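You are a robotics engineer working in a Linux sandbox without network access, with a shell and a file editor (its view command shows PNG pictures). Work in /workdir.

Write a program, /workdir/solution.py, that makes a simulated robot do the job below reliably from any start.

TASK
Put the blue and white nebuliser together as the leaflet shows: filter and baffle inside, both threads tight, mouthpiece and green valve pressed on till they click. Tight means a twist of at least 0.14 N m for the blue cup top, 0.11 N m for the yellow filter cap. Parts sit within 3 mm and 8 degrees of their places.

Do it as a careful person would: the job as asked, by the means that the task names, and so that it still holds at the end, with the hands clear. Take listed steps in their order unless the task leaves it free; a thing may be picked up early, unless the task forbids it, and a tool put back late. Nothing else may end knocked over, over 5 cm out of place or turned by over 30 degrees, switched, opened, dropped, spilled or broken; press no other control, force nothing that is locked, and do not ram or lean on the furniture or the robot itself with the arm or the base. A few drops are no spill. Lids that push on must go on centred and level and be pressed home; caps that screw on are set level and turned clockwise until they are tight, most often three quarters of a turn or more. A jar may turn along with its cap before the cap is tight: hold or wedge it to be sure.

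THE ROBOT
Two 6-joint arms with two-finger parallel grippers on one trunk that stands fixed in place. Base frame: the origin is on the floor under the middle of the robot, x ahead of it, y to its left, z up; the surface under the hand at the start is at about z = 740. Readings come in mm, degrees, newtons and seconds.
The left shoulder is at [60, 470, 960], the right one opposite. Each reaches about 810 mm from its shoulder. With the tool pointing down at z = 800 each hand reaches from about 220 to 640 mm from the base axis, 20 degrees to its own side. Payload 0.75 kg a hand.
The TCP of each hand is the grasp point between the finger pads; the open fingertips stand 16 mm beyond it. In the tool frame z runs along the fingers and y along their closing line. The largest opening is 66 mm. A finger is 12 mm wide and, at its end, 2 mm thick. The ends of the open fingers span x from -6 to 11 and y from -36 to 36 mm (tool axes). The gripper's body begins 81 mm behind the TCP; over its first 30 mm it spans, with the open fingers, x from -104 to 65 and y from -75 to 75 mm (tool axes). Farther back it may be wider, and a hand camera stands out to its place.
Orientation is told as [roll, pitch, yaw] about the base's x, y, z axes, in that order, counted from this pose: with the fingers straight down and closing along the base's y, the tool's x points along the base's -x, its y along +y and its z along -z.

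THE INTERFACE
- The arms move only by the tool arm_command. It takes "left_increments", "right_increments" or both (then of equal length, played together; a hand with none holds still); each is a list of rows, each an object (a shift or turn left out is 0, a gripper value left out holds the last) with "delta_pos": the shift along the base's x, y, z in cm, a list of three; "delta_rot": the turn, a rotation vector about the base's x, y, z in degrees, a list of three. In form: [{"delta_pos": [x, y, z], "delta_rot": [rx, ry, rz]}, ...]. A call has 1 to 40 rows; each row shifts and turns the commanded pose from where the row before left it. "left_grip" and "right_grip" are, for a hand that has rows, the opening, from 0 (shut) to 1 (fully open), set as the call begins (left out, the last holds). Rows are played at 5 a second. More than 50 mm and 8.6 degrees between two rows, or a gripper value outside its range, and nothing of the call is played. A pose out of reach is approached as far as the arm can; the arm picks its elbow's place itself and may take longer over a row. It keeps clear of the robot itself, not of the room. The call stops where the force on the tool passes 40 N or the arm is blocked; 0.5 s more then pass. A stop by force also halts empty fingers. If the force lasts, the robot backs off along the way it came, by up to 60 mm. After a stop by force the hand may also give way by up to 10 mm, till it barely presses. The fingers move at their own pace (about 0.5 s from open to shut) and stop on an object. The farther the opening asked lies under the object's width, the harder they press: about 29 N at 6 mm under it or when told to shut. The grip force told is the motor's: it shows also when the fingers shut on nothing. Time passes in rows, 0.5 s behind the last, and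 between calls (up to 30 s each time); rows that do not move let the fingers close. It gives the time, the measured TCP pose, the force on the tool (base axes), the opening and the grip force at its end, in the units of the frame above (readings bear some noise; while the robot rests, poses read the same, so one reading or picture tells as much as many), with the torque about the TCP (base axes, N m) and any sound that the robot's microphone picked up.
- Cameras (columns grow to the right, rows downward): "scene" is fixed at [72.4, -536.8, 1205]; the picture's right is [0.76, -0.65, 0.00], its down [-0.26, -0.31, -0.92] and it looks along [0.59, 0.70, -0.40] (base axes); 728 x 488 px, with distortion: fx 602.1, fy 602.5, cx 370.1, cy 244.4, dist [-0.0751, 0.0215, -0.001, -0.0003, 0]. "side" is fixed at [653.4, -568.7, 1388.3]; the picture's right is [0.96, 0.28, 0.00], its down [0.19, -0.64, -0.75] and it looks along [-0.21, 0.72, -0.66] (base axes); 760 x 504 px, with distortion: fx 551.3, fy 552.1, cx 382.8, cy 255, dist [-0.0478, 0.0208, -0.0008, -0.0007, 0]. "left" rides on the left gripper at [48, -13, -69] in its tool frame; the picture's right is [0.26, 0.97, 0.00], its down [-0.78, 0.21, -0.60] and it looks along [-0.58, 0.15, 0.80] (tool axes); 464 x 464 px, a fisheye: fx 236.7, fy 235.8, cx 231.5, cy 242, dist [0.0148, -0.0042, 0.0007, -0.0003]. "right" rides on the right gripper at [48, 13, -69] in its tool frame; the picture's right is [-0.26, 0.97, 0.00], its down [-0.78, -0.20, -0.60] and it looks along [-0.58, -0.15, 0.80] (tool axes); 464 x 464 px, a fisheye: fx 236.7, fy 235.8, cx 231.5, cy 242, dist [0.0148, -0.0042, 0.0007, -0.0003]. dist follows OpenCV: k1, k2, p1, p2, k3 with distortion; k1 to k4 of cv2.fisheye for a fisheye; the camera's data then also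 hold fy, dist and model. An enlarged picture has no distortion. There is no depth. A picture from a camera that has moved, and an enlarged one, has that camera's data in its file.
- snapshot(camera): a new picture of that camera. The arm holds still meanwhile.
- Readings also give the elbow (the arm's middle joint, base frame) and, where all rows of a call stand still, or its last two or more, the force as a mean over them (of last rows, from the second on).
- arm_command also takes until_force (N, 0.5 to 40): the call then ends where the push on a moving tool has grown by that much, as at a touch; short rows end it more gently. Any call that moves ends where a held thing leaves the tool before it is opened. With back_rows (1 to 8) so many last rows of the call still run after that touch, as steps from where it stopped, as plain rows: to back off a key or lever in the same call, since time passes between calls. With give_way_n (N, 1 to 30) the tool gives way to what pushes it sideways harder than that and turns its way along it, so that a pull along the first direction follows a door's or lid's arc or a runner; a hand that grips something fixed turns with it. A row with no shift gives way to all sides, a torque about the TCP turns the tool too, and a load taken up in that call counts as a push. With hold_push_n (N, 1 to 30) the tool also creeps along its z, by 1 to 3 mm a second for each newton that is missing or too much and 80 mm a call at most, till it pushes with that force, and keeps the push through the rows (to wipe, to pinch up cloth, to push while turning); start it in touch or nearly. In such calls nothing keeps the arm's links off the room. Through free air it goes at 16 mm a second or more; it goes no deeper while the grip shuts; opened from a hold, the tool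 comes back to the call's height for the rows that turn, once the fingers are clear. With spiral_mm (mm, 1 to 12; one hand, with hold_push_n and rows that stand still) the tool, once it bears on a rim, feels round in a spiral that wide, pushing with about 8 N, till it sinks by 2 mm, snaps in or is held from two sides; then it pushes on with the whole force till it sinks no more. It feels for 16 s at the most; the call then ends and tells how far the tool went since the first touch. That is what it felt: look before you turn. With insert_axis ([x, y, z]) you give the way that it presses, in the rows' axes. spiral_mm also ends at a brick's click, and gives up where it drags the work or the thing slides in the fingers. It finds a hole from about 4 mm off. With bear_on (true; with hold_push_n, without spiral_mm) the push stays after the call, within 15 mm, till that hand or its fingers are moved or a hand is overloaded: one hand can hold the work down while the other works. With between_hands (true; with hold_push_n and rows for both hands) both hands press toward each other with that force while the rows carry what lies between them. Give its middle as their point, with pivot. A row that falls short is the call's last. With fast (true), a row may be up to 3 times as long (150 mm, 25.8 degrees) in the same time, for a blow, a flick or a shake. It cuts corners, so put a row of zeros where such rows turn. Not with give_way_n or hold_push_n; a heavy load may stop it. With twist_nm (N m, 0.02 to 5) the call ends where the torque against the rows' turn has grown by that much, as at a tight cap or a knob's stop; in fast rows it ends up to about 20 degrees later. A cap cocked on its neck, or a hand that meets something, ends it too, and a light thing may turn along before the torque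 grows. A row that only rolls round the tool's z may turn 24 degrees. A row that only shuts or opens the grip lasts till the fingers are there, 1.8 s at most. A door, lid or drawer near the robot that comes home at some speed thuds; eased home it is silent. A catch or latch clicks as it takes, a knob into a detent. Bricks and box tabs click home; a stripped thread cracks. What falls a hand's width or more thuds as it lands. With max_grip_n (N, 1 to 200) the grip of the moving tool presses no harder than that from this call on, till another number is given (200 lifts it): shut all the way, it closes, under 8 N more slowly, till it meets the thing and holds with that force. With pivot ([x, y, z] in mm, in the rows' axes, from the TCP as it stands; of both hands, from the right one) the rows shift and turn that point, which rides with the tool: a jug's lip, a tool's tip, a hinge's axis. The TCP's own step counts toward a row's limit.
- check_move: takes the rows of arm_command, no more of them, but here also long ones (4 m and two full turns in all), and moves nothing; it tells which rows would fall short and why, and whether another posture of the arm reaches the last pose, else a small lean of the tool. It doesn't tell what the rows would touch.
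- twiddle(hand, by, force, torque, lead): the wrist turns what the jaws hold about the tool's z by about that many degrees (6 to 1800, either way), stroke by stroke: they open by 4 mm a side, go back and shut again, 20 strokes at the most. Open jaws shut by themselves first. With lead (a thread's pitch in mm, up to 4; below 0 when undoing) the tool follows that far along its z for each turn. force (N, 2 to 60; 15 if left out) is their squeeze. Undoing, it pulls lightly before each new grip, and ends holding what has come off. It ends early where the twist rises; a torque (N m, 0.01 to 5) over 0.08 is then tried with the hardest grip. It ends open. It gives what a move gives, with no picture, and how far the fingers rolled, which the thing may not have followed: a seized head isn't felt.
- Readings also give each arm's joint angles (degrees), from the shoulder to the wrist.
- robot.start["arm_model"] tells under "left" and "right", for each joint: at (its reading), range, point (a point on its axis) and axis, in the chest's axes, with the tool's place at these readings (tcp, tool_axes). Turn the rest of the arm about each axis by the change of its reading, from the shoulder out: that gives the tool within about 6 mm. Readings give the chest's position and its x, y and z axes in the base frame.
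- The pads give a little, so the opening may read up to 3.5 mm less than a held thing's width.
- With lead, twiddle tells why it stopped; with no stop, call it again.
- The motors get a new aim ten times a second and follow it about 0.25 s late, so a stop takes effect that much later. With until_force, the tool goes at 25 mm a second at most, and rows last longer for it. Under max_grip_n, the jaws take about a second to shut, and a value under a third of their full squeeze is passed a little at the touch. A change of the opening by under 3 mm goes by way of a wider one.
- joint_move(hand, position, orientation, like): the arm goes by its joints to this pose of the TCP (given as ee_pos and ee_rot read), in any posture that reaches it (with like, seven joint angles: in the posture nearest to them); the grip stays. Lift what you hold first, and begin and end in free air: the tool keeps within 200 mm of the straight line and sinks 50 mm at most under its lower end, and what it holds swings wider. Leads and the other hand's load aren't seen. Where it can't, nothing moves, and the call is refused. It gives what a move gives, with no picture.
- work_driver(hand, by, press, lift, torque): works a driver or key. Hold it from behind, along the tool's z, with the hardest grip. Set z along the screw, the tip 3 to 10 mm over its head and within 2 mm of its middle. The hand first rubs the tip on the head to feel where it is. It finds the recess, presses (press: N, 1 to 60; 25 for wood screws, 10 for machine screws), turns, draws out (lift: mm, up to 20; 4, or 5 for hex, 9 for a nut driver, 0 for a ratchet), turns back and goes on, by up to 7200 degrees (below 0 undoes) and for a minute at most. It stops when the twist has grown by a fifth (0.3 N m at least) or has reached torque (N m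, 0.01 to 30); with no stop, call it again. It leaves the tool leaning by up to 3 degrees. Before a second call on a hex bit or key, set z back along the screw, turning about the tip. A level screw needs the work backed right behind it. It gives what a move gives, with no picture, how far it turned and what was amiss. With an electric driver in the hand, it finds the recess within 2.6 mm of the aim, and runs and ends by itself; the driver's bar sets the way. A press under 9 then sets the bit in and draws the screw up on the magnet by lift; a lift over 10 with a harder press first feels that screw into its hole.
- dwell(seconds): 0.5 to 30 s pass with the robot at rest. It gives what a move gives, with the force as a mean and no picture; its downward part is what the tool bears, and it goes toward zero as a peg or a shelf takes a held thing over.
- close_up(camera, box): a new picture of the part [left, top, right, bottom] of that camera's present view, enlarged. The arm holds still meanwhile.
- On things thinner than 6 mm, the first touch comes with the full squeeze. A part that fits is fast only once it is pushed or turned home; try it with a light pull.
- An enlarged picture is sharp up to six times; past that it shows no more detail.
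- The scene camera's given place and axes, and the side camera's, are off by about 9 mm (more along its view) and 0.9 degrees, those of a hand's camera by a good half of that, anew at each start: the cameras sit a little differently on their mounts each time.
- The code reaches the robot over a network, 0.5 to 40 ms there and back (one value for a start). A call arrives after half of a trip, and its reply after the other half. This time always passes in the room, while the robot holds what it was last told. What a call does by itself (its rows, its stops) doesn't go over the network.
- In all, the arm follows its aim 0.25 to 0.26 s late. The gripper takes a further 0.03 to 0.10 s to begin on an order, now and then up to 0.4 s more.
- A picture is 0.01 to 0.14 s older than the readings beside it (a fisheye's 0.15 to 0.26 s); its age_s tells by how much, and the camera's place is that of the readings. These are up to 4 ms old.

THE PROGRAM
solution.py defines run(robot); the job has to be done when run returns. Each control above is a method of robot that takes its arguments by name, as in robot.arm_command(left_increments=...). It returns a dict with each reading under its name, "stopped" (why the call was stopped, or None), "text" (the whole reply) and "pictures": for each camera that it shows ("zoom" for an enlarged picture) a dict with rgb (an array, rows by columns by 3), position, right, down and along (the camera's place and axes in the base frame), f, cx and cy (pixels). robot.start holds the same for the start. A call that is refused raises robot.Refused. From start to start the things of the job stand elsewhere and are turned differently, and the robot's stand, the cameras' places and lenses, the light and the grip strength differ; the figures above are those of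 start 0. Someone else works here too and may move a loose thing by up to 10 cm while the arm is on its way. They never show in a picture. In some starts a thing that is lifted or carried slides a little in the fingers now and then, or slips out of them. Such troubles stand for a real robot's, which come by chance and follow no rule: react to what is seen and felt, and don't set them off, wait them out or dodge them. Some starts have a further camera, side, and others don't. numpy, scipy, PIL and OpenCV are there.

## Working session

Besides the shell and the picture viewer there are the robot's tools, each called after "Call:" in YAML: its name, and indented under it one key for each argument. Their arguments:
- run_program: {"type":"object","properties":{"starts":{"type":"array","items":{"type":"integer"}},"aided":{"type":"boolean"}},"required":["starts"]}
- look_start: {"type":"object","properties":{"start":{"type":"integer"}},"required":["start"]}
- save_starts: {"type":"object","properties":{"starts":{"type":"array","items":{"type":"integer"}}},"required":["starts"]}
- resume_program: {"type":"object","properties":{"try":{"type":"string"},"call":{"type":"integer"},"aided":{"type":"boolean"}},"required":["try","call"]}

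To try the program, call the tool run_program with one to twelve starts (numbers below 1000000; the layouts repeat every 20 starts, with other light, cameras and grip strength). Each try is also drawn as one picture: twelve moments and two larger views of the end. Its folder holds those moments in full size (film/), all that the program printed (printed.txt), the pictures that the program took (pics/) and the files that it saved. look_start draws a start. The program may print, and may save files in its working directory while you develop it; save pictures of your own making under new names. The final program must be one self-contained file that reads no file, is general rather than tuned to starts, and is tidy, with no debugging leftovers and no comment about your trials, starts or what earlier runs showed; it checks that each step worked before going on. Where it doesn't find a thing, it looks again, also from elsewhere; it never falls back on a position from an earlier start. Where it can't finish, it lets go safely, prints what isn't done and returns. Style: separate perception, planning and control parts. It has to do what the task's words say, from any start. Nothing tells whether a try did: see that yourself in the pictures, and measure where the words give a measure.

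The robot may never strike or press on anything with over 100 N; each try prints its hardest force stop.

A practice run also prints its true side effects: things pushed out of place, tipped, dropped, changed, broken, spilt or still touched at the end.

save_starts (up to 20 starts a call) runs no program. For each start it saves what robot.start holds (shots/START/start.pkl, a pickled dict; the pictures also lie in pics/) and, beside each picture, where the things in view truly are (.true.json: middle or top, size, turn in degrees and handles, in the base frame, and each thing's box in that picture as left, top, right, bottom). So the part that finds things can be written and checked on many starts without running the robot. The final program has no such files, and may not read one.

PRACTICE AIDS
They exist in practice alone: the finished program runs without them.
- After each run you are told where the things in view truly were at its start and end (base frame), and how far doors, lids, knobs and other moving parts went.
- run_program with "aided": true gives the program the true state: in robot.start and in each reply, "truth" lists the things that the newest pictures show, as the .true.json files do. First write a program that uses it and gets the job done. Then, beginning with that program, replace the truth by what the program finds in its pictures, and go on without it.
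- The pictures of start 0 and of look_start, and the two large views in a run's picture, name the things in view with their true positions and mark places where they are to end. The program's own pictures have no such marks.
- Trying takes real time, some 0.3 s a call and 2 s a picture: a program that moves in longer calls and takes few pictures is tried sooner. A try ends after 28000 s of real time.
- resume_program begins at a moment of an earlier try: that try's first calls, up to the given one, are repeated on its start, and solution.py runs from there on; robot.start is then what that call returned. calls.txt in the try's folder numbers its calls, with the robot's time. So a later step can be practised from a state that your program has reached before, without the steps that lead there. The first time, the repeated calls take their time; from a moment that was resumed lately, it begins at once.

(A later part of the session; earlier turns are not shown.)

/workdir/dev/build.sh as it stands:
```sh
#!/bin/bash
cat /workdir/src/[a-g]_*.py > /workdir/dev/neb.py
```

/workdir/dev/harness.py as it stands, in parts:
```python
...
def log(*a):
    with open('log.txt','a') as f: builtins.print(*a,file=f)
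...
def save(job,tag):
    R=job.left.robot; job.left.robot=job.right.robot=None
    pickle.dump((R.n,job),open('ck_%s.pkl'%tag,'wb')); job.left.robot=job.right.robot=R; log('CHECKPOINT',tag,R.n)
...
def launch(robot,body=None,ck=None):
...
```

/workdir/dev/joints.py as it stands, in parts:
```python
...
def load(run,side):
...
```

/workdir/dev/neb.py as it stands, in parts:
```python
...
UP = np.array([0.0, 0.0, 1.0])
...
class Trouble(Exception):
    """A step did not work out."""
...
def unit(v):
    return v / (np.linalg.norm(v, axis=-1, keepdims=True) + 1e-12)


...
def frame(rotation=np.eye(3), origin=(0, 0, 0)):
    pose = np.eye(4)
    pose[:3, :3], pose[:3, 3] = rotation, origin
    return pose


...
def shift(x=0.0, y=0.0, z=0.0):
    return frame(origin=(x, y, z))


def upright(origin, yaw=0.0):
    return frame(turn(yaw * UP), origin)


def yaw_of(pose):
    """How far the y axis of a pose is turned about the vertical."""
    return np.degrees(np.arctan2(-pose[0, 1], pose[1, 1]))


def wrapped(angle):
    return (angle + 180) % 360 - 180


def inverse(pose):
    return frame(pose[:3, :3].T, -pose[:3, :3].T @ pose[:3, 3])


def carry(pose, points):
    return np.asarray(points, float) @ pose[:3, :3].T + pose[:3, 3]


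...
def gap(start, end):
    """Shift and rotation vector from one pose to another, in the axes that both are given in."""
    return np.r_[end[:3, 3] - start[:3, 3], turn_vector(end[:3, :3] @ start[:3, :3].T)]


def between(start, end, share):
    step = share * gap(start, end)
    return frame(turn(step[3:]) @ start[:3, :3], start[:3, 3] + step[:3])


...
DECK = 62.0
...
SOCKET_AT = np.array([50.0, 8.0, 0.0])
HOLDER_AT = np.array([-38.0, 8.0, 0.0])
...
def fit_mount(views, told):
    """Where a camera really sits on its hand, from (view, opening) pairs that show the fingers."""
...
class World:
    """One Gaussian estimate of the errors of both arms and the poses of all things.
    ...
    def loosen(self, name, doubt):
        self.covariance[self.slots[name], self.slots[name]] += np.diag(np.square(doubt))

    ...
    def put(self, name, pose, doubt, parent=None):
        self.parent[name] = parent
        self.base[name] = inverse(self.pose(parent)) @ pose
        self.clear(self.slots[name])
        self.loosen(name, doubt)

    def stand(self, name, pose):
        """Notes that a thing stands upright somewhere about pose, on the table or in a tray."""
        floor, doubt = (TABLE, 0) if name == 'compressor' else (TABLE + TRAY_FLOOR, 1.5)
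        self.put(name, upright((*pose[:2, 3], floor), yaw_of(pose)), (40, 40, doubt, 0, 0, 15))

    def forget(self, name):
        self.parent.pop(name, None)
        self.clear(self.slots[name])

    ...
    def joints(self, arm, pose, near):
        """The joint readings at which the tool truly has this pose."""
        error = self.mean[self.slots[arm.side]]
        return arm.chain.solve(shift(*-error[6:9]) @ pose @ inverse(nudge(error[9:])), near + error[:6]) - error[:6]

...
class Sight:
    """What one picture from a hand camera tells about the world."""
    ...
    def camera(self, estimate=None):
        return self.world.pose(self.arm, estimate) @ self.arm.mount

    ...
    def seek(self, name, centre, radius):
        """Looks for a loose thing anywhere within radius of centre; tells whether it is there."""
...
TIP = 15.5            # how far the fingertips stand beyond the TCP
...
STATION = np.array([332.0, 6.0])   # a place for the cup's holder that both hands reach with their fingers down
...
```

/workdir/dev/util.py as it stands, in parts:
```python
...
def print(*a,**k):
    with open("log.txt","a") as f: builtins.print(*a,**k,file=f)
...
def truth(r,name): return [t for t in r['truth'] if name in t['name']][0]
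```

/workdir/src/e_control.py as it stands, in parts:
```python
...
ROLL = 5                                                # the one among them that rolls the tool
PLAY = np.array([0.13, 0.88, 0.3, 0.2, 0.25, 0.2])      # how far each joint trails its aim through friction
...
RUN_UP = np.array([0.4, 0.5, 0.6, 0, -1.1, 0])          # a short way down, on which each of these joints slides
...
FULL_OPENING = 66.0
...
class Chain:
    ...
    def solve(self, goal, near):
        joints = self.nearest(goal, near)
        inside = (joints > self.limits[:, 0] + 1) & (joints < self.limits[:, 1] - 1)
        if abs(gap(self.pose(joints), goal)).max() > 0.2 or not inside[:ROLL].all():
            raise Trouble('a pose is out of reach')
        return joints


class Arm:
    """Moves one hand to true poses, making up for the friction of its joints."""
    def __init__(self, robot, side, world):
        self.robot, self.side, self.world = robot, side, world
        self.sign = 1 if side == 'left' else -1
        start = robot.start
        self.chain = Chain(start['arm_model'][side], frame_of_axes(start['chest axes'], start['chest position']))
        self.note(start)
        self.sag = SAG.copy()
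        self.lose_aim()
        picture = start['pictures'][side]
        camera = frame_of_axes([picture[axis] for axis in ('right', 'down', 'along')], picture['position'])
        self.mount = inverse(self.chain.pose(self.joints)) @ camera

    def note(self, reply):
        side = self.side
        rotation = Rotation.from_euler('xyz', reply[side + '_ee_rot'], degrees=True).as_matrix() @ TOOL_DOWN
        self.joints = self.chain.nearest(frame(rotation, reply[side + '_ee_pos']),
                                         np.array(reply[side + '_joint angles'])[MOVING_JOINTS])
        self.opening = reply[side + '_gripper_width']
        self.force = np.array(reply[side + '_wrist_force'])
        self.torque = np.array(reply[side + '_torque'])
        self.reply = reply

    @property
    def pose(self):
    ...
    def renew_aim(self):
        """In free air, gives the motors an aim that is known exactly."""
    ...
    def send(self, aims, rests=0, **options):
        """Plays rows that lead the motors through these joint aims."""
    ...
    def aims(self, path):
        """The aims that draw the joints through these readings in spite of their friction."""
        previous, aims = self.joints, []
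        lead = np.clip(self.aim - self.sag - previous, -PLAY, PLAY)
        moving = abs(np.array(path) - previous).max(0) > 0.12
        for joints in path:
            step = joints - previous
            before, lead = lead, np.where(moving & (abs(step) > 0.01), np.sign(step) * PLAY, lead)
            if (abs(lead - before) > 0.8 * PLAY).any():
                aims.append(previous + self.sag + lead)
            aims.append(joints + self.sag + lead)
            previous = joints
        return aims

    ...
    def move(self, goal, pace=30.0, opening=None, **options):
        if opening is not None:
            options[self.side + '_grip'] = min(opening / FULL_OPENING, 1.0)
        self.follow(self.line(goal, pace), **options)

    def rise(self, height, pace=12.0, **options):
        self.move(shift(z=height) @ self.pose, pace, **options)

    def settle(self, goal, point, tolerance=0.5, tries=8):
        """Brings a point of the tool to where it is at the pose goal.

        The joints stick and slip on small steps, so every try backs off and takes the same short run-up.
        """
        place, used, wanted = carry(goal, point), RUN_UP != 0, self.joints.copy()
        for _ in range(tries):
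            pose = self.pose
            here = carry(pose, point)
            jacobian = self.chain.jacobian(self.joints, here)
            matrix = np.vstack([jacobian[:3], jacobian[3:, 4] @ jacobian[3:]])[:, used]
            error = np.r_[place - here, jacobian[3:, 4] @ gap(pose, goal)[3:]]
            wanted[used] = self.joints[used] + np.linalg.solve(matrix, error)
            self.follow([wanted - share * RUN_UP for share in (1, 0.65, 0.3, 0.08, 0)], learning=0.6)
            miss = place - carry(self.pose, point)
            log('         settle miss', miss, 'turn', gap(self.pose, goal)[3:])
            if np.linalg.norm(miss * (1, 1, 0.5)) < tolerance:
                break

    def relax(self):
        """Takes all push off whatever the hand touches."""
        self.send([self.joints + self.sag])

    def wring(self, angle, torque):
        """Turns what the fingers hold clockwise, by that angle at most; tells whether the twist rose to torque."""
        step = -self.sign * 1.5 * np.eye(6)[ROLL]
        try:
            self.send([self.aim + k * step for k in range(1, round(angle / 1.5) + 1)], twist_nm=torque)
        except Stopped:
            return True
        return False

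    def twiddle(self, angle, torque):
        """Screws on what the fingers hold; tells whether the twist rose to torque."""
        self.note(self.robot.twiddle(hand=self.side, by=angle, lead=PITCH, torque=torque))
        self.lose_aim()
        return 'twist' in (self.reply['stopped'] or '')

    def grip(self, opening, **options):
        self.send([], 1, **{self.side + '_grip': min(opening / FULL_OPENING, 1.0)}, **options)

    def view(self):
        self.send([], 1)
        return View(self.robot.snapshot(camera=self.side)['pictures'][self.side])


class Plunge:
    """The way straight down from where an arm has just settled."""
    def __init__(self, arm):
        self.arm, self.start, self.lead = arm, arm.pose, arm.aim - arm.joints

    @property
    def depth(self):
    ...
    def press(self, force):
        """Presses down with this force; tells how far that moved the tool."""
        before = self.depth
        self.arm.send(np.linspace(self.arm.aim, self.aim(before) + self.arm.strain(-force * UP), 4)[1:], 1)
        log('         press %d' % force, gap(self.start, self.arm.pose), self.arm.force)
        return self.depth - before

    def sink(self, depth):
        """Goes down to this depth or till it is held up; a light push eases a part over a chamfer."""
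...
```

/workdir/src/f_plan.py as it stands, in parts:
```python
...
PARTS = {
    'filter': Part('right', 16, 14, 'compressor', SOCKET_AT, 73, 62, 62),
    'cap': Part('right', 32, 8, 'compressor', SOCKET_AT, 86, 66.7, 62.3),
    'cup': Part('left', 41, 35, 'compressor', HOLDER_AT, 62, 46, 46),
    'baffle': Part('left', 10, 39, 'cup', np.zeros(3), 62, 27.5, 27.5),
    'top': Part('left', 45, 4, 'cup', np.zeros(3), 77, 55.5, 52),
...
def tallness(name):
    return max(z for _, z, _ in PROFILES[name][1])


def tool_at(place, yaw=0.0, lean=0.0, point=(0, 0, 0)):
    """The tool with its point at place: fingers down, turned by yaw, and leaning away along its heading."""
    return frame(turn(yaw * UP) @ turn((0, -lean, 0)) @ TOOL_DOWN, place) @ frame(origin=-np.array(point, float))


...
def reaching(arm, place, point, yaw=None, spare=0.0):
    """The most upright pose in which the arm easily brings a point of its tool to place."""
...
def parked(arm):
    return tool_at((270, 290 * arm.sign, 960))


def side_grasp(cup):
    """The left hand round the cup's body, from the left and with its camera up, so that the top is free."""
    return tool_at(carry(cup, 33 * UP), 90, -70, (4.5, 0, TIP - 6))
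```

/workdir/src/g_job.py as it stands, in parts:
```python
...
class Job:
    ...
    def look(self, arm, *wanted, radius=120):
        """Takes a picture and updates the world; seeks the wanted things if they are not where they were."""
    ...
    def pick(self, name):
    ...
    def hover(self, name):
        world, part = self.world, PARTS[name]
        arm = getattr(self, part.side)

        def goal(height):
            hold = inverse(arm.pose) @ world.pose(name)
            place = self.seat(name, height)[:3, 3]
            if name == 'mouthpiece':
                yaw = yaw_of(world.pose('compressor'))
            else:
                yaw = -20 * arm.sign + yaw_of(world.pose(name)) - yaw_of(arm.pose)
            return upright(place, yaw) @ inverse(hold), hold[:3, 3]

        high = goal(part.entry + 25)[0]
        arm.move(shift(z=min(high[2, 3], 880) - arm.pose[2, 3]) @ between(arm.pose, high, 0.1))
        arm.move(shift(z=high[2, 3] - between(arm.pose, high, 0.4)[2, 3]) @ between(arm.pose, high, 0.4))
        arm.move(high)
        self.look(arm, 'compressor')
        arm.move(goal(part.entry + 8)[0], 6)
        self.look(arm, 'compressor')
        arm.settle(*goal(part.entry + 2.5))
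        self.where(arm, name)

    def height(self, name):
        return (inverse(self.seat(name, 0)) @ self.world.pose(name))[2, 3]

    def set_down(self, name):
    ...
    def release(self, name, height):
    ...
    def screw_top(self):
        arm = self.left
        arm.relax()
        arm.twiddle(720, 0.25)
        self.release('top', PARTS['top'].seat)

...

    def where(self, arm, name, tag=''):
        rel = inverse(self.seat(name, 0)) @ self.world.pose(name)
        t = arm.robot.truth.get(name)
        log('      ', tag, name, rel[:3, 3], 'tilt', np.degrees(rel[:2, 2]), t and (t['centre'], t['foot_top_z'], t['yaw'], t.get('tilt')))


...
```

```bash
cd /workdir && cat dev/joints.py
python3 - <<'EOF'
import sys; sys.path.insert(0,'/workdir/dev')
from harness import *
np.set_printoptions(precision=2)
L=pickle.load(open('runs/027_start7/log.pkl','rb'))
n,job=pickle.load(open('runs/027_start7/ck_cup.pkl','rb')); arm=job.left
for i,(n,k,r) in enumerate(L):
    if 199<=i+126<=220 and n=='arm_command':
        rows=k['left_increments']; q0=arm.joints.copy(); arm.note(r)
        print(i+126,len(rows),arm.joints,r['left_ee_pos'],r['left_joint angles'])
EOF
```

```text
import sys,pickle; sys.path.insert(0,'/workdir/dev')
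from neb import *
np.set_printoptions(suppress=True,precision=2,linewidth=220,floatmode='fixed',sign=' ')
def load(run,side):
    L=pickle.load(open('/workdir/runs/%s/log.pkl'%run,'rb'))
    st=L[0][2]; ch=Chain(st['arm_model'][side],frame_of_axes(st['chest axes'],st['chest position']))
    def rd(r):
        R=Rotation.from_euler('xyz',r[side+'_ee_rot'],degrees=True).as_matrix()@TOOL_DOWN
        return ch.solve(frame(R,r[side+'_ee_pos']),np.array(r[side+'_joint angles'])[MOVING_JOINTS])
    q=rd(st); cmd=ch.pose(q); cmd[:3,:3]=TOOL_DOWN; out=[]; a=q
    for i,(n,k,r) in enumerate(L):
        if n!='arm_command' or side+'_increments' not in k: continue
        A=[]
        for row in k[side+'_increments']:
            cmd=frame(turn(row.get('delta_rot',(0,0,0)))@cmd[:3,:3],cmd[:3,3]+10*np.array(row.get('delta_pos',(0,0,0))))
            a=ch.solve(cmd,a); A.append(a)
        q=rd(r); J=ch.jacobian(q,ch.pose(q)[:3,3])
        tau=np.degrees(J[:3].T@np.array(r[side+'_wrist_force']))/1000+J[3:].T@np.array(r[side+'_torque'])
        out.append((i,np.array(A),q,tau,r))
    return ch,out
if __name__=='__main__':
    ch,out=load(sys.argv[1],sys.argv[2]); pq=None
    for i,A,q,tau,r in out:
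        if pq is not None and int(sys.argv[3])<=i<=int(sys.argv[4]): print('%3d %2d'%(i,len(A)),'dq',q-pq,'lead',A[-1]-q,'tau',tau)
        pq=q
199 6 [63.07 38.47 61.11 -1.06 78.37 39.42] [306.1, -6.4, 908.5] [63.0, 38.5, 0.0, 61.0, -1.0, 78.4, 39.3]
200 1 [63.05 38.54 61.02 -1.   78.47 39.38] [306.1, -6.4, 908.3] [63.0, 38.5, 0.0, 61.0, -1.0, 78.4, 39.3]
202 7 [63.02 38.73 61.43 -1.09 77.93 39.68] [306.6, -6.0, 904.4] [63.0, 38.7, 0.0, 61.5, -1.1, 77.9, 39.7]
203 7 [62.89 38.65 61.68 -1.   77.7  39.43] [307.3, -5.4, 903.9] [62.9, 38.6, 0.0, 61.7, -1.0, 77.8, 39.4]
204 7 [62.85 39.11 61.15 -0.83 78.27 39.06] [307.0, -5.4, 902.3] [62.8, 39.1, 0.0, 61.1, -0.8, 78.3, 39.1]
205 7 [62.86 38.86 61.64 -1.2  77.94 39.85] [307.7, -4.2, 902.1] [62.9, 38.8, 0.0, 61.6, -1.2, 78.0, 39.9]
206 7 [63.07 38.36 62.23 -0.78 77.38 39.38] [304.6, -5.6, 903.7] [63.1, 38.4, 0.0, 62.2, -0.8, 77.5, 39.4]
207 7 [62.85 38.89 60.95 -0.94 78.4  39.18] [307.7, -5.8, 905.4] [62.9, 38.9, 0.0, 60.9, -1.0, 78.5, 39.2]
208 7 [62.93 38.94 61.13 -1.17 78.22 39.51] [307.6, -5.6, 904.0] [62.9, 38.9, 0.0, 61.2, -1.2, 78.2, 39.5]
209 7 [63.06 38.7  61.67 -0.72 77.82 39.15] [304.8, -6.2, 903.4] [63.1, 38.7, 0.0, 61.7, -0.8, 77.8, 39.2]
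210 2 [63.08 38.78 62.24 -0.79 77.1  39.19] [304.8, -6.1, 899.8] [63.1, 38.7, 0.0, 62.3, -0.8, 77.1, 39.2]
211 2 [63.18 38.81 62.75 -0.79 76.56 39.3 ] [303.8, -6.1, 896.9] [63.2, 38.8, 0.0, 62.7, -0.8, 76.6, 39.3]
212 2 [63.19 39.09 62.7  -0.79 76.33 39.32] [304.0, -6.8, 894.6] [63.2, 39.0, 0.0, 62.8, -0.8, 76.2, 39.3]
213 2 [63.17 39.29 62.91 -0.8  75.92 39.3 ] [304.3, -6.9, 891.7] [63.2, 39.2, 0.0, 63.0, -0.8, 75.9, 39.3]
214 2 [63.17 39.33 63.2  -0.8  75.59 39.3 ] [304.2, -6.7, 889.8] [63.2, 39.2, 0.0, 63.3, -0.8, 75.5, 39.3]
215 2 [63.18 39.49 63.35 -0.8  75.28 39.32] [304.2, -6.9, 887.6] [63.2, 39.4, 0.0, 63.4, -0.8, 75.3, 39.3]
216 2 [63.16 39.67 63.42 -0.8  75.02 39.3 ] [304.5, -7.1, 885.5] [63.2, 39.6, 0.0, 63.5, -0.8, 75.0, 39.3]
217 2 [63.19 39.72 63.63 -0.85 74.55 39.34] [304.7, -7.7, 884.0] [63.2, 39.6, 0.0, 63.8, -0.8, 74.5, 39.4]
218 2 [63.19 39.68 63.71 -0.92 74.43 39.37] [304.9, -7.7, 884.0] [63.2, 39.6, 0.0, 63.8, -0.9, 74.4, 39.4]
219 4 [63.19 39.64 63.83 -0.86 74.57 39.25] [304.3, -6.9, 883.7] [63.2, 39.6, 0.0, 63.9, -0.8, 74.5, 39.3]
220 1 [63.18 39.68 63.78 -0.73 74.73 39.21] [303.8, -6.7, 883.6] [63.2, 39.6, 0.0, 63.8, -0.7, 74.7, 39.2]
```

```bash
cd /workdir && tail -9 runs/028_start7/calls.txt && python3 - <<'EOF'
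p='/workdir/src/e_control.py'; s=open(p).read()
s=s.replace('''        lead = np.clip(self.aim - self.sag - previous, -PLAY, PLAY)
''','''        lead = self.aim - self.sag - previous
''')
s=s.replace('''    def settle(self, goal, point, tolerance=0.5, tries=8):''','''    def settle(self, goal, point, tolerance=0.5):''')
s=s.replace('''        place, used, wanted = carry(goal, point), RUN_UP != 0, self.joints.copy()
        for _ in range(tries):
''','''        place, used = carry(goal, point), RUN_UP != 0
        for tries in range(12):
''')
s=s.replace('''            wanted[used] = self.joints[used] + np.linalg.solve(matrix, error)
''','''            wanted = self.joints.copy()
            wanted[used] += np.linalg.solve(matrix, error)
''')
s=s.replace("0.08, 0)], learning=0.6)","0.08, 0)], learning=1 / (tries + 1.7))")
s=s.replace("if np.linalg.norm(miss * (1, 1, 0.5)) < tolerance:","if np.linalg.norm(miss * (1, 1, 0.4)) < tolerance + 0.07 * tries:")
s=s.replace('''arm, arm.pose, arm.aim - arm.joints
''','''arm, arm.pose, arm.aim - arm.joints
        self.lead[0] -= PLAY[0]     # the first joint has no way to go, and would creep
''')
open(p,'w').write(s)
p='/workdir/src/f_plan.py'; s=open(p).read()
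s=s.replace("np.zeros(3), 62, 27.5, 27.5)","np.zeros(3), 46, 27.5, 27.5)")
open(p,'w').write(s)
p='/workdir/src/g_job.py'; s=open(p).read()
s=s.replace("high = goal(part.entry + 25)[0]","high = goal(max(part.entry, tallness(part.onto) if part.onto in PARTS else 0) + 25)[0]")
s=s.replace("arm.twiddle(720, 0.25)","arm.twiddle(540, 0.25)")
s=s.replace('''    def where(self''','''    def let_go_of_cup(self):
        turner, holder = self.right, self.left
        turner.relax()
        turner.grip(60)
        turner.rise(70, 8)
        turner.move(shift(y=-130) @ turner.pose)
        turner.renew_aim()
        turner.move(parked(turner))
        holder.relax()
        holder.grip(FULL_OPENING)
        holder.move(holder.pose @ shift(z=-70), 10)
        holder.move(shift(y=50, z=70) @ holder.pose)

    def where(self''')
open(p,'w').write(s)
EOF
sh dev/build.sh; cat > solution.py <<'EOF'
import sys; sys.path.insert(0,'/workdir/dev')
from harness import *
def body(j):
    L,Rr=j.left,j.right; R=L.robot
    j.let_go_of_cup(); L.move(tool_at((400,170,930))); j.look(L); save(j,'free')
    for n in ('mouthpiece','valve'):
        j.pick(n); save(j,n+'_picked'); pl=j.set_down(n); save(j,n+'_set')
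        for f in (10,13,16,19,22):
            pl.press(f); j.where(L,n,'pressed')
            if L.reply.get('heard'): break
        j.release(n,PARTS[n].seat); save(j,n)
def run(robot): launch(robot,body,'/workdir/runs/028_start7/ck_tight.pkl')
EOF
```

```text
324 630.7 s arm_command
325 635.3 s arm_command
326 636.5 s arm_command
327 637.6 s arm_command
328 638.8 s arm_command
329 639.9 s arm_command
330 641.1 s arm_command
331 642.2 s arm_command
332 643.4 s arm_command
```

Call:
resume_program:
  try: "028_start7"
  call: 326
  aided: true

```text
start 7: the program ran to its end; ended at 784 s after 102 calls; force stops 0; side effects: none; picture: runs/029_start7/film.png
truly, at the start (base frame, mm): nebuliser compressor middle [531.0, -11.0, 776.0], turned -97.0 degrees; white air filter middle [505.0, -205.0, 756.0], turned -90.0 degrees; medicine cup middle [585.0, 147.0, 775.0], turned -90.0 degrees; orange baffle middle [503.0, 147.0, 769.0], turned -90.0 degrees; yellow filter cap middle [585.0, -205.0, 757.0], turned -90.0 degrees; blue cup top middle [503.0, 240.0, 764.0], turned -90.0 degrees; white mouthpiece middle [580.0, 240.0, 765.0], turned -90.0 degrees; green valve cap middle [545.0, 195.0, 752.0], turned -90.0 degrees; nebuliser parts tray middle [545.0, 195.0, 748.0], turned -90.0 degrees; air filter tray middle [545.0, -205.0, 746.0], turned -90.0 degrees
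truly, at the end (base frame, mm): nebuliser compressor middle [293.0, -34.0, 776.0], turned -102.0 degrees; medicine cup middle [309.0, 2.0, 817.0], turned 135.0 degrees; yellow filter cap middle [291.0, -85.0, 816.0], turned -95.0 degrees; blue cup top middle [309.0, 2.0, 858.0], turned -51.0 degrees; white mouthpiece middle [292.0, 6.0, 888.0], turned -103.0 degrees; green valve cap middle [309.0, 2.0, 908.0], turned -81.0 degrees; air filter tray middle [545.0, -205.0, 746.0], turned -90.0 degrees; nebuliser parts tray middle [545.0, 195.0, 748.0], turned -90.0 degrees
```

```bash
cd /workdir && grep -v -E '^     [+-](comp|filt|cap|cup)' runs/029_start7/log.txt | grep -v -E '^  #' | cut -c1-200; grep heard runs/029_start7/log.txt
```

```text
LOOK #339 left () 0.4s err [-1.  -0.1 -0.5  1.2  2.5  2.7  1.8  2.  -1.6 -0.2  0.3  0.  -0.1 -0.1 -0. ]
     +mouthpiece sh 1.00 sc 0.66 [594.1 246.7 746.7] yaw -89.3  TRUE [597. 240. 744.] yaw -90.0 tilt 0
     +valve      sh 1.00 sc 0.89 [543.9 201.6 745.4] yaw -0.0  TRUE [545. 195. 744.] yaw -90.0 tilt 0
CHECKPOINT free 339
LOOK #342 left ('mouthpiece',) 0.5s err [-1.  -0.  -0.5  1.1  2.5  2.7  1.7  2.1 -1.3  0.1  0.1 -0.  -0.   0.   0. ]
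     +mouthpiece sh 1.00 sc 0.89 [595.2 246.8 746.5] yaw -89.4  TRUE [597. 240. 744.] yaw -90.0 tilt 0
     +valve      sh 1.00 sc 0.84 [543.8 201.1 745.5] yaw -0.0  TRUE [545. 195. 744.] yaw -90.0 tilt 0
LOOK #345 left ('mouthpiece',) 0.4s err [-1.  -0.  -0.5  1.1  2.5  2.7  1.7  2.1 -1.2  0.2  0.  -0.2 -0.   0.  -0. ]
     +mouthpiece sh 1.00 sc 0.87 [595.6 246.8 746.3] yaw -89.4  TRUE [597. 240. 744.] yaw -90.0 tilt 0
     +valve      sh 1.00 sc 0.82 [543.9 201.1 745.6] yaw -0.0  TRUE [545. 195. 744.] yaw -90.0 tilt 0
         settle miss [-0.1  0.7 -1.7] turn [-0.1  0.2  0.4]
         settle miss [ 0.5  0.5 -0.3] turn [-0.1  0.1  0.4]
LOOK #352 left () 0.6s err [-1.  -0.  -0.5  1.1  2.5  2.7  1.7  2.1 -1.2  0.1 -0.1  0.1 -0.   0.  -0. ]
     +mouthpiece sh 0.65 sc 0.65 [595.1 245.8 768.4] yaw -90.6 in left [ 2.2  0.2 29.6] tilt [-7.4  0.3] TRUE [597.  238.4 767. ] yaw -92.0 tilt 1
     +valve      sh 1.00 sc 0.88 [543.8 201.1 745.7] yaw -0.0  TRUE [545. 195. 744.] yaw -90.0 tilt 0
CHECKPOINT mouthpiece_picked 352
LOOK #357 left ('compressor',) 0.4s err [-1.  -0.  -0.6  1.1  2.5  2.7  1.6  2.1 -1.  -0.1 -0.  -0.3  0.  -0.  -0. ]
     +mouthpiece sh 0.65 sc 0.41 [309.1   4.3 906.6] yaw -100.8 in left [ 2.2  0.2 29.8] tilt [-7.6  0.4] TRUE [307.6   1.5 906. ] yaw -102.0 tilt 1
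LOOK #360 left ('compressor',) 0.5s err [-1.  -0.  -0.6  1.1  2.5  2.7  1.6  2.2 -1.  -0.   0.1 -0.2  0.  -0.   0. ]
     -top        sh 0.11 sc 0.69 [309.3   4.3 840.1] yaw -175.4 in cup [ 0.3 -0.  53.3] tilt [0.3 0.2] TRUE [309.   1. 838.] yaw -51.0 tilt 0
     +mouthpiece sh 0.65 sc 0.51 [309.    3.5 888.2] yaw -101.3 in left [ 2.1  0.1 29.7] tilt [-7.4  0.5] TRUE [307.6   0.5 888. ] yaw -102.0 tilt 1
         settle miss [-1.  -0.9  0.3] turn [-0.3 -0.   0.1]
         settle miss [ 0.4 -0.8  2.9] turn [-0.3 -0.1  0.3]
         settle miss [ 0.8 -0.8 -0.3] turn [-0.3  0.1  0.4]
         settle miss [ 0.3  0.1 -0.9] turn [-0.   0.2  0.5]
        mouthpiece [ 0.3  0.1 43.4] tilt [-0.4  0.1] ([291.0, 5.0, 905.0], [883.0, 927.0], -102.0, 1)
         sink [ 0.1 -0.7 -2.8 -0.2 -0.1 -0. ] [ 0.2 -0.2  1.4]
         sink [-0.  -0.  -6.1 -0.2 -0.1 -0.1] [-0.2  0.1  0.5]
         sink [ 0.7 -0.5 -7.9 -0.3 -0.1 -0. ] [1.  0.3 1.9]
         sink [ 0.7 -0.7 -9.2 -0.4 -0.2 -0. ] [-0.6  0.4  3.4]
         sink [  0.9  -1.  -10.2  -0.4  -0.2  -0. ] [-0.2  0.4  3.1]
         sink [  0.8  -0.7 -11.   -0.4  -0.2  -0.1] [0.5 0.1 3.9]
         press 7 [  0.9   0.1 -14.1   0.    0.1  -0.1] [-0.2  1.4  8. ]
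         sink [  1.3  -0.3 -14.1  -0.1  -0.1  -0.1] [-0.3  1.5  6. ]
         press 7 [  0.9   0.4 -17.7  -0.1  -0.1  -0.2] [ 0.7 -0.7 10.6]
       sunk mouthpiece [-0.5 -0.2 25.7] tilt [-0.3 -0. ] ([291.0, 5.0, 887.0], [865.0, 909.0], -103.0, 1)
CHECKPOINT mouthpiece_set 373
         press 10 [  0.3   0.4 -17.9  -0.1  -0.1   0. ] [-0.2 -1.9 14.5]
       pressed mouthpiece [ 0.1 -0.2 25.5] tilt [-0.3 -0. ] ([291.0, 5.0, 887.0], [865.0, 909.0], -102.0, 1)
         press 13 [  0.3   0.4 -18.1  -0.1   0.1   0. ] [-0.6  2.8 16.4]
       pressed mouthpiece [ 0.1 -0.3 25.3] tilt [-0.5  0. ] ([291.0, 5.0, 887.0], [865.0, 909.0], -102.0, 1)
         press 16 [  0.5   0.3 -18.1  -0.2   0.    0. ] [-0.6  2.8 20.8]
       pressed mouthpiece [ 0.  -0.1 25.3] tilt [-0.4 -0.1] ([291.0, 5.0, 887.0], [865.0, 909.0], -102.0, 1)
         press 19 [  0.6   0.2 -18.2  -0.2   0.    0. ] [ 0.3  0.3 25. ]
       pressed mouthpiece [-0.1  0.  25.2] tilt [-0.4 -0.1] ([291.0, 5.0, 887.0], [865.0, 909.0], -102.0, 1)
         press 22 [  0.8   0.2 -18.3  -0.3   0.1  -0.1] [ 1.4 -3.8 30.4]
       pressed mouthpiece [-0.3  0.1 25. ] tilt [-0.4 -0.2] ([291.0, 5.0, 887.0], [865.0, 909.0], -103.0, 1)
LOOK #383 left () 0.7s err [-1.  -0.  -0.6  1.1  2.5  2.7  1.6  2.2 -0.8  0.   0.1 -0.3 -0.  -0.  -0. ]
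     +top        sh 0.26 sc 0.78 [309.4   4.3 840. ] yaw -175.5 in cup [ 0.3 -0.  53.3] tilt [0.3 0.2] TRUE [309.   1. 838.] yaw -51.0 tilt 0
     +mouthpiece sh 1.00 sc 0.57 [309.4   4.  867.3] yaw -102.3 in top [-0.2  0.2 27.2] tilt [-0.3  0.2] TRUE [308.6   1.2 866. ] yaw -103.0 tilt 0
CHECKPOINT mouthpiece 383
LOOK #386 left ('valve',) 0.2s err [-1.  -0.  -0.6  1.1  2.5  2.7  1.6  2.2 -0.8  0.  -0.2  0.1  0.   0.  -0. ]
     +valve      sh 1.00 sc 0.78 [544.3 201.5 745.9] yaw -0.0  TRUE [545. 195. 744.] yaw -90.0 tilt 0
LOOK #389 left ('valve',) 0.3s err [-1.  -0.  -0.6  1.1  2.5  2.7  1.6  2.2 -0.8 -0.1 -0.   0.   0.   0.  -0. ]
     +valve      sh 1.00 sc 0.78 [544.3 201.5 745.9] yaw 0.0  TRUE [545. 195. 744.] yaw -90.0 tilt 0
         settle miss [ 0.8 -1.1  1.7] turn [ 0.2 -0.2  0.1]
         settle miss [-2.2  0.8 -2.4] turn [0.3 0.2 0. ]
         settle miss [0.8 0.7 0.4] turn [ 0.3 -0.1  0.4]
         settle miss [-1.1  0.1 -1.2] turn [0.4 0.2 0. ]
         settle miss [-0.7 -0.  -1.4] turn [ 0.2  0.  -0.1]
LOOK #399 left () 0.4s err [-1.  -0.  -0.6  1.1  2.5  2.7  1.6  2.2 -0.8 -0.   0.  -0.   0.  -0.   0. ]
     +valve      sh 0.55 sc 0.79 [544.1 200.7 770.5] yaw -0.3 in left [ 2.1  0.2 21.2] tilt [-0.9 -0. ] TRUE [545. 194. 768.] yaw -90.0 tilt 0
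CHECKPOINT valve_picked 399
LOOK #404 left ('compressor',) 0.6s err [-1.  -0.  -0.6  1.1  2.5  2.7  1.6  2.1 -0.6 -0.2 -0.1 -0.2 -0.   0.   0. ]
     +top        sh 0.29 sc 0.88 [309.1   4.5 840. ] yaw -175.4 in cup [ 0.3 -0.1 53.3] tilt [0.3 0.2] TRUE [309.   1. 838.] yaw -51.0 tilt 0
     +mouthpiece sh 0.88 sc 0.44 [309.    4.4 867.3] yaw -102.2 in top [-0.2  0.2 27.3] tilt [-0.3  0.2] TRUE [308.6   1.2 866. ] yaw -103.0 tilt 0
     +valve      sh 0.55 sc 0.85 [309.9   4.3 937. ] yaw 9.1 in left [ 2.   0.2 21.5] tilt [-1.  -0.2] TRUE [310.   1. 937.] yaw -81.0 tilt 0
LOOK #407 left ('compressor',) 0.4s err [-1.  -0.  -0.6  1.1  2.5  2.7  1.6  2.1 -0.6  0.1  0.  -0.1  0.   0.  -0. ]
     +top        sh 0.29 sc 0.83 [309.3   4.4 840. ] yaw -175.5 in cup [ 0.3 -0.1 53.2] tilt [0.3 0.2] TRUE [309.   1. 838.] yaw -51.0 tilt 0
     -mouthpiece sh 0.76 sc 0.40 [309.1   4.3 867.3] yaw -102.3 in top [-0.1  0.1 27.3] tilt [-0.2  0.2] TRUE [308.6   1.2 866. ] yaw -103.0 tilt 0
     +valve      sh 0.55 sc 0.83 [307.9   3.1 916.9] yaw 9.2 in left [ 1.9  0.2 21.6] tilt [-1.1 -0.3] TRUE [308.   0. 917.] yaw -81.0 tilt 1
         settle miss [ 0.4 -0.6 -0.9] turn [-0.2  0.1 -0.5]
         settle miss [ 0.3 -0.7  0.1] turn [-0.2  0.3 -0.4]
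         settle miss [ 0.1  0.7 -1.6] turn [-0.1  0.3 -0.5]
         settle miss [-0.6  0.4 -0.9] turn [-0.   0.2 -0.6]
         settle miss [0.1 0.1 0.2] turn [-0.1  0.4 -0.5]
        valve [ 0.2 -0.1 45.3] tilt [-0.1 -0.1] ([308.0, 1.0, 921.0], [913.0, 929.0], -80.0, 1)
         sink [-0.5  0.7 -4.4 -0.  -0.  -0.1] [ 0.7 -0.5  1.2]
         sink [ 0.2  0.3 -9.9  0.1  0.1 -0.2] [-1.5  2.2  0.6]
         sink [  0.4  -0.7 -11.5  -0.1  -0.1  -0.1] [ 0.8 -1.2  4.4]
         sink [  0.7  -1.1 -12.9  -0.3  -0.1  -0.1] [ 1.5 -2.7  8.8]
         sink [  0.8  -1.4 -13.   -0.3  -0.2  -0.1] [ 0.8 -1.9 11.9]
         press 7 [  0.2  -0.3 -12.8  -0.4  -0.1  -0.1] [-0.2  0.1 12.3]
       sunk valve [ 0.6  0.1 32.5] tilt [-0.4 -0.2] ([309.0, 0.0, 908.0], [900.0, 916.0], -81.0, 1)
CHECKPOINT valve_set 418
         press 10 [ -0.5   0.6 -13.    0.    0.1  -0.2] [-1.6  2.4 13.9]
       pressed valve [-0.3 -0.8 32.3] tilt [-0.1  0. ] ([308.0, 1.0, 908.0], [900.0, 916.0], -81.0, 1)
         press 13 [ -0.4   0.4 -13.1  -0.1   0.   -0.2] [-0.4  0.6 18.9]
       pressed valve [-0.  -0.7 32.2] tilt [-0.2 -0.1] ([308.0, 1.0, 908.0], [900.0, 916.0], -81.0, 1)
         press 16 [ -0.4   0.5 -13.3   0.    0.1  -0.2] [-1.3  3.2 18.8]
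       pressed valve [-0.2 -0.7 32. ] tilt [-0.1  0. ] ([308.0, 1.0, 908.0], [900.0, 916.0], -81.0, 1)
         press 19 [  0.5  -0.5 -13.6  -0.2  -0.   -0.1] [ 2.1 -3.1 25.7]
       pressed valve [ 0.7  0.4 31.7] tilt [-0.3 -0.2] ([309.0, 0.0, 908.0], [900.0, 916.0], -81.0, 0)
         press 22 [  0.7  -0.1 -13.9  -0.1  -0.1  -0.1] [ 2.1 -2.4 26.7]
       pressed valve [ 0.2  0.6 31.4] tilt [-0.2 -0.2] ([309.0, 1.0, 908.0], [900.0, 916.0], -81.0, 0)
LOOK #428 left () 0.4s err [-1.  -0.  -0.6  1.   2.5  2.7  1.6  2.  -0.5 -0.1 -0.3  0.1 -0.2  0.  -0. ]
     +top        sh 0.30 sc 0.81 [309.3   4.8 840. ] yaw -175.4 in cup [ 0.3 -0.1 53.2] tilt [0.3 0.2] TRUE [309.   2. 838.] yaw -51.0 tilt 0
     +mouthpiece sh 0.76 sc 0.46 [309.1   4.8 867.1] yaw -102.3 in top [-0.1  0.  27.1] tilt [-0.4  0.3] TRUE [308.6   2.2 866. ] yaw -103.0 tilt 0
     +valve      sh 1.00 sc 0.72 [308.7   5.  900.6] yaw 9.4 in mouthpiece [-0.2 -0.4 33.5] tilt [-0.   0.2] TRUE [309.   2. 900.] yaw -81.0 tilt 0
CHECKPOINT valve 428
  #373 708.5 l 4 [303.2, -5.8, 894.0] [0.0, -9.6, -16.0] F [0.7, -0.7, 10.6] T [0.08, 0.09, 0.01] w 24.5 33.0  ['heard: snap']
  #416 769.7 l 2 [307.2, -7.8, 918.6] [-0.6, -3.7, -23.5] F [1.5, -2.7, 8.8] T [0.13, 0.12, 0.02] w 21.1 33.3  ['heard: snap']
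```

```bash
cd /workdir
python3 - <<'EOF'
p='/workdir/src/e_control.py'; s=open(p).read()
s=s.replace('''        self.reply = reply
''','''        self.reply = reply
        self.snaps += 'snap' in reply.get('heard', '')
''')
s=s.replace('''        self.note(start)
''','''        self.snaps = 0
        self.note(start)
''')
s=s.replace('''        except Stopped:
            return True
        return False
''','''        except Stopped:
            if 'torque' not in self.reply['stopped']:
                raise
            return True
        return False
''')
s=s.replace('''        """Screws on what the fingers hold; tells whether the twist rose to torque."""''','''        """Screws on what the fingers hold; tells how far they rolled and whether the twist rose to torque."""''')
s=s.replace('''        return 'twist' in (self.reply['stopped'] or '')''','''        return self.reply['fingers rolled'], 'twist' in (self.reply['stopped'] or '')''')
open(p,'w').write(s)
EOF
cat > src/g_job.py <<'EOF'
# ======================================================================================================
# The job
# ======================================================================================================

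HELD = (1.2, 0.4, 0.8, 1.2, 1.2, 1.0)
SLID = (1.0, 0.1, 1.0, 1.5, 1.5, 1.5)
MOUNTED = (0.5, 0.5, 0.7, 1.0, 1.0, 3.0)
COVERS = {'cap': 'filter', 'top': 'baffle'}
TIGHT = 0.25


def require(condition, complaint):
    if not condition:
        raise Trouble(complaint)


class Job:
    def __init__(self, robot):
        self.world = World(('left', 'right'))
        self.left, self.right = (Arm(robot, side, self.world) for side in ('left', 'right'))

    def run(self):
        left, right = self.left, self.right
        self.calibrate(left)
        self.calibrate(right)
        self.fetch_compressor()
        save(self, 'fetched')
        right.move(tool_at((470, -190, 890)))
        self.look(right, 'filter', 'cap')
        self.fit('filter')
        self.fit('cap')
        self.screw_cap()
        right.move(parked(right))
        save(self, 'captight')
        left.move(tool_at((310, 30, 900)))
        self.look(left, 'compressor')
        left.move(tool_at((470, 190, 900)))
        self.look(left, 'cup', 'baffle', 'top', 'mouthpiece', 'valve')
        self.fit('cup')
        self.fit('baffle')
        self.fit('top')
        self.tighten_top()
        save(self, 'toptight')
        self.fit('mouthpiece')
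        self.fit('valve')
        left.move(parked(left))

    def look(self, arm, *wanted, radius=120):
        """Takes a picture and updates the world; seeks the wanted things if they are not where they were."""
        world = self.world
        sight = Sight(world, arm, arm.view())
        seen = sight.fit(list(world.parent))
        for name in wanted:
            if name not in seen and world.parent.get(name) is None:
                known = name in world.parent
                centre = world.pose(name)[:3, 3] if known else carry(sight.camera(), (0, 0, 270))
                if sight.seek(name, centre, radius if known else 260):
                    seen.append(name)
        return seen

    def calibrate(self, arm):
        arm.renew_aim()
        arm.move(parked(arm), opening=30)
        views = [(arm.view(), arm.opening)]
        arm.grip(FULL_OPENING)
        views.append((arm.view(), arm.opening))
        arm.mount, score = fit_mount(views, arm.mount)

    def approach(self, arm, name, pose, heights, opening):
        """Comes down toward the tool pose that pose() gives, looking at a thing till it has stayed put."""
        for height in heights:
            for _ in range(4):
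                expected = pose()
                arm.move(shift(z=height) @ expected, opening=opening)
                require(name in self.look(arm, name), f'the {name} does not show')
                if np.linalg.norm(gap(expected, pose())[:3]) < (12 if height == heights[0] else 3):
                    break
                arm.rise(heights[0] - height + 5)
            else:
                raise Trouble(f'the {name} does not stay put')

    def fetch_compressor(self):
        arm, world = self.right, self.world
        arm.move(tool_at((390, -70, 920)))
        self.look(arm, 'compressor')

        def grasp():
            return reaching(arm, carry(world.pose('compressor'), SOCKET_AT + (DECK + 4.5) * UP), (4, 0, TIP), spare=60)

        for _ in range(4):
            if np.linalg.norm(carry(world.pose('compressor'), HOLDER_AT)[:2] - STATION) < 14:
                return
            self.approach(arm, 'compressor', grasp, (70, 30), 50)
            arm.move(grasp(), 8)
            arm.grip(0)
            socket = carry(world.pose('compressor'), SOCKET_AT)
            way = STATION - carry(world.pose('compressor'), HOLDER_AT)[:2]
            swing = upright(socket, 0.04 * way[0]) @ frame(origin=-socket)
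            way = STATION - carry(swing @ world.pose('compressor'), HOLDER_AT)[:2]
            way += 3 * unit(way)
            hold, start = inverse(arm.pose) @ swing @ world.pose('compressor'), arm.pose
            for step in ((0.6 * way[0], 0), way):
                arm.move(shift(*step) @ start, 12, learning=0)
            arm.relax()
            arm.grip(45)
            world.stand('compressor', arm.pose @ hold)
            arm.rise(40)
            arm.move(tool_at((305, -60, 890)), opening=66)
            self.look(arm, 'compressor')
        raise Trouble('the compressor does not come within reach')

    def grasp(self, arm, name, pose, point, clearances=(45, 8)):
        """Puts the open fingers round a part; pose gives the tool's pose for that."""
        part = PARTS[name]
        self.approach(arm, name, pose, [tallness(name) + clearance - part.grip for clearance in clearances],
                      part.width + 22)
        arm.move(shift(z=7) @ pose(), 6)
        arm.settle(pose(), point, 0.8)

    def pick(self, name):
        world, part = self.world, PARTS[name]
        arm = getattr(self, part.side)
        point = (1.5, 0, TIP)

        def grasp():
            pose = world.pose(name)
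            yaw = wrapped(yaw_of(pose) + 90) if name == 'mouthpiece' else None
            return reaching(arm, carry(pose, part.grip * UP), point, yaw, 110 - part.grip)

        self.grasp(arm, name, grasp, point)
        hold = inverse(arm.pose) @ world.pose(name)
        arm.grip(0)
        require(-4 < arm.opening - part.width < 1.5, f'the {name} is not between the fingers')
        hold[1, 3] = 0
        world.put(name, arm.pose @ hold, HELD, arm)
        arm.rise(25, 5)
        self.look_at_held(arm, name)

    def look_at_held(self, arm, name):
        self.world.loosen(name, SLID)
        seen = self.look(arm, 'compressor') if self.world.pose(name)[0, 3] < 420 else self.look(arm)
        require(name in seen, f'the {name} does not show in the hand')

    def regrip(self, arm, name, yaw, clearances=(8,)):
        point = (0.8, 0, TIP)
        self.grasp(arm, name, lambda: tool_at(carry(self.world.pose(name), PARTS[name].grip * UP), yaw, 0, point),
                   point, clearances)

    def seat(self, name, height):
        """The pose of a part at this height over what it goes onto."""
        part = PARTS[name]
        return self.world.pose(part.onto) @ frame(origin=part.axis + height * UP)

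    def height(self, name):
        return (inverse(self.seat(name, 0)) @ self.world.pose(name))[2, 3]

    def set_down(self, name):
        world, part = self.world, PARTS[name]
        arm = getattr(self, part.side)

        def goal(height):
            hold = inverse(arm.pose) @ world.pose(name)
            place = self.seat(name, height)[:3, 3]
            if name == 'mouthpiece':
                yaw = yaw_of(world.pose('compressor'))
            else:
                yaw = -20 * arm.sign + yaw_of(world.pose(name)) - yaw_of(arm.pose)
            return upright(place, yaw) @ inverse(hold), hold[:3, 3]

        high = goal(max(part.entry, tallness(part.onto) if part.onto in PARTS else 0) + 25)[0]
        arm.move(shift(z=min(high[2, 3], 880) - arm.pose[2, 3]) @ between(arm.pose, high, 0.1))
        arm.move(shift(z=high[2, 3] - between(arm.pose, high, 0.4)[2, 3]) @ between(arm.pose, high, 0.4))
        arm.move(high)
        self.look_at_held(arm, name)
        for _ in range(4):
            arm.move(goal(part.entry + 8)[0], 6)
            self.look_at_held(arm, name)
            arm.settle(*goal(part.entry + 2.5))
            self.where(arm, name)
            plunge, arm.snaps = Plunge(arm), 0
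            plunge.sink(self.height(name) - part.rest + 4)
            self.where(arm, name, 'sunk')
            if self.height(name) < (part.entry + part.rest) / 2:
                return plunge
            arm.relax()
            arm.rise(part.entry + 8 - self.height(name), 4)
        raise Trouble(f'the {name} does not go on')

    def fit(self, name):
        part = PARTS[name]
        arm = getattr(self, part.side)
        self.pick(name)
        plunge = self.set_down(name)
        if name in ('mouthpiece', 'valve'):
            for force in (12, 16, 20):
                if force == 12 or not arm.snaps:
                    plunge.press(force)
            require(arm.snaps, f'the {name} does not click')
        require(self.height(name) < part.rest + 2.5, f'the {name} sits too high')
        arm.relax()
        if name == 'top':
            arm.twiddle(540, TIGHT)
        self.release(arm, name, part.seat + 1 if name == 'top' else part.rest)
        save(self, name)

    def release(self, arm, name, height):
        part, world = PARTS[name], self.world
        seat = self.seat(name, height)
        world.put(name, seat @ upright((0, 0, 0), yaw_of(world.pose(name)) - yaw_of(seat)), MOUNTED, part.onto)
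        if name in COVERS:
            world.forget(COVERS[name])
        arm.grip(part.width + 16)
        arm.rise(tallness(name) - part.grip + 25, 6)
        if not arm.aim_known:
            arm.renew_aim()
        require(name in self.look(arm), f'the {name} does not show in its place')

    def screw_cap(self):
        arm, turned, tight = self.right, 0, False
        self.regrip(arm, 'cap', 20)
        arm.relax()
        while not tight and turned < 1500:
            rolled, tight = arm.twiddle(900, TIGHT)
            turned += max(rolled, 200)
        self.release(arm, 'cap', PARTS['cap'].seat)
        require(tight and turned > 500, 'the cap is not tight')

    def tighten_top(self):
        holder, turner, world = self.left, self.right, self.world
        holder.move(shift(y=110, z=30) @ holder.pose)
        holder.move(shift(z=40) @ side_grasp(world.pose('cup')) @ shift(z=-130), opening=FULL_OPENING)
        for back in (80, 35):
            holder.move(side_grasp(world.pose('cup')) @ shift(z=-back), 15)
            require('top' in self.look(holder), 'the top does not show from the side')
        holder.move(side_grasp(world.pose('cup')), 5)
        holder.relax()
        holder.grip(0)
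        require(36.5 < holder.opening < 41, 'the cup is not between the fingers')
        turner.move(tool_at(carry(world.pose('top'), (0, 0, 0)) + (0, -130, 130), 112))
        self.regrip(turner, 'top', 112, (45, 8))
        turner.relax()
        start = turner.aim
        for _ in range(16):
            turner.grip(0)
            tight = turner.wring(45, TIGHT)
            if tight:
                turner.send([turner.aim + 4 * np.eye(6)[ROLL]], 2)
                log('      twist', turner.torque)
                if turner.torque[2] > TIGHT:
                    break
            turner.grip(56)
            turner.send([start])
        turner.relax()
        turner.grip(60)
        turner.rise(70, 8)
        turner.move(shift(y=-130) @ turner.pose)
        turner.renew_aim()
        turner.move(parked(turner))
        holder.grip(FULL_OPENING)
        holder.move(holder.pose @ shift(z=-50), 10)
        world.put('top', self.seat('top', PARTS['top'].seat), MOUNTED, 'cup')
        self.look(holder)
        holder.move(shift(y=70, z=80) @ holder.pose)
        holder.move(tool_at((400, 170, 930)))
        require(tight, 'the top is not tight')

    def where(self, arm, name, tag=''):
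        rel = inverse(self.seat(name, 0)) @ self.world.pose(name)
        t = arm.robot.truth.get(name)
        log('      ', tag, name, rel[:3, 3], 'tilt', np.degrees(rel[:2, 2]), t and (t['centre'], t['foot_top_z'], t['yaw'], t.get('tilt')))


def run(robot):
    Job(robot).run()
EOF
sh dev/build.sh; cat > solution.py <<'EOF'
import sys; sys.path.insert(0,'/workdir/dev')
from harness import *
def run(robot): launch(robot)
EOF
```

```text
(no output)
```

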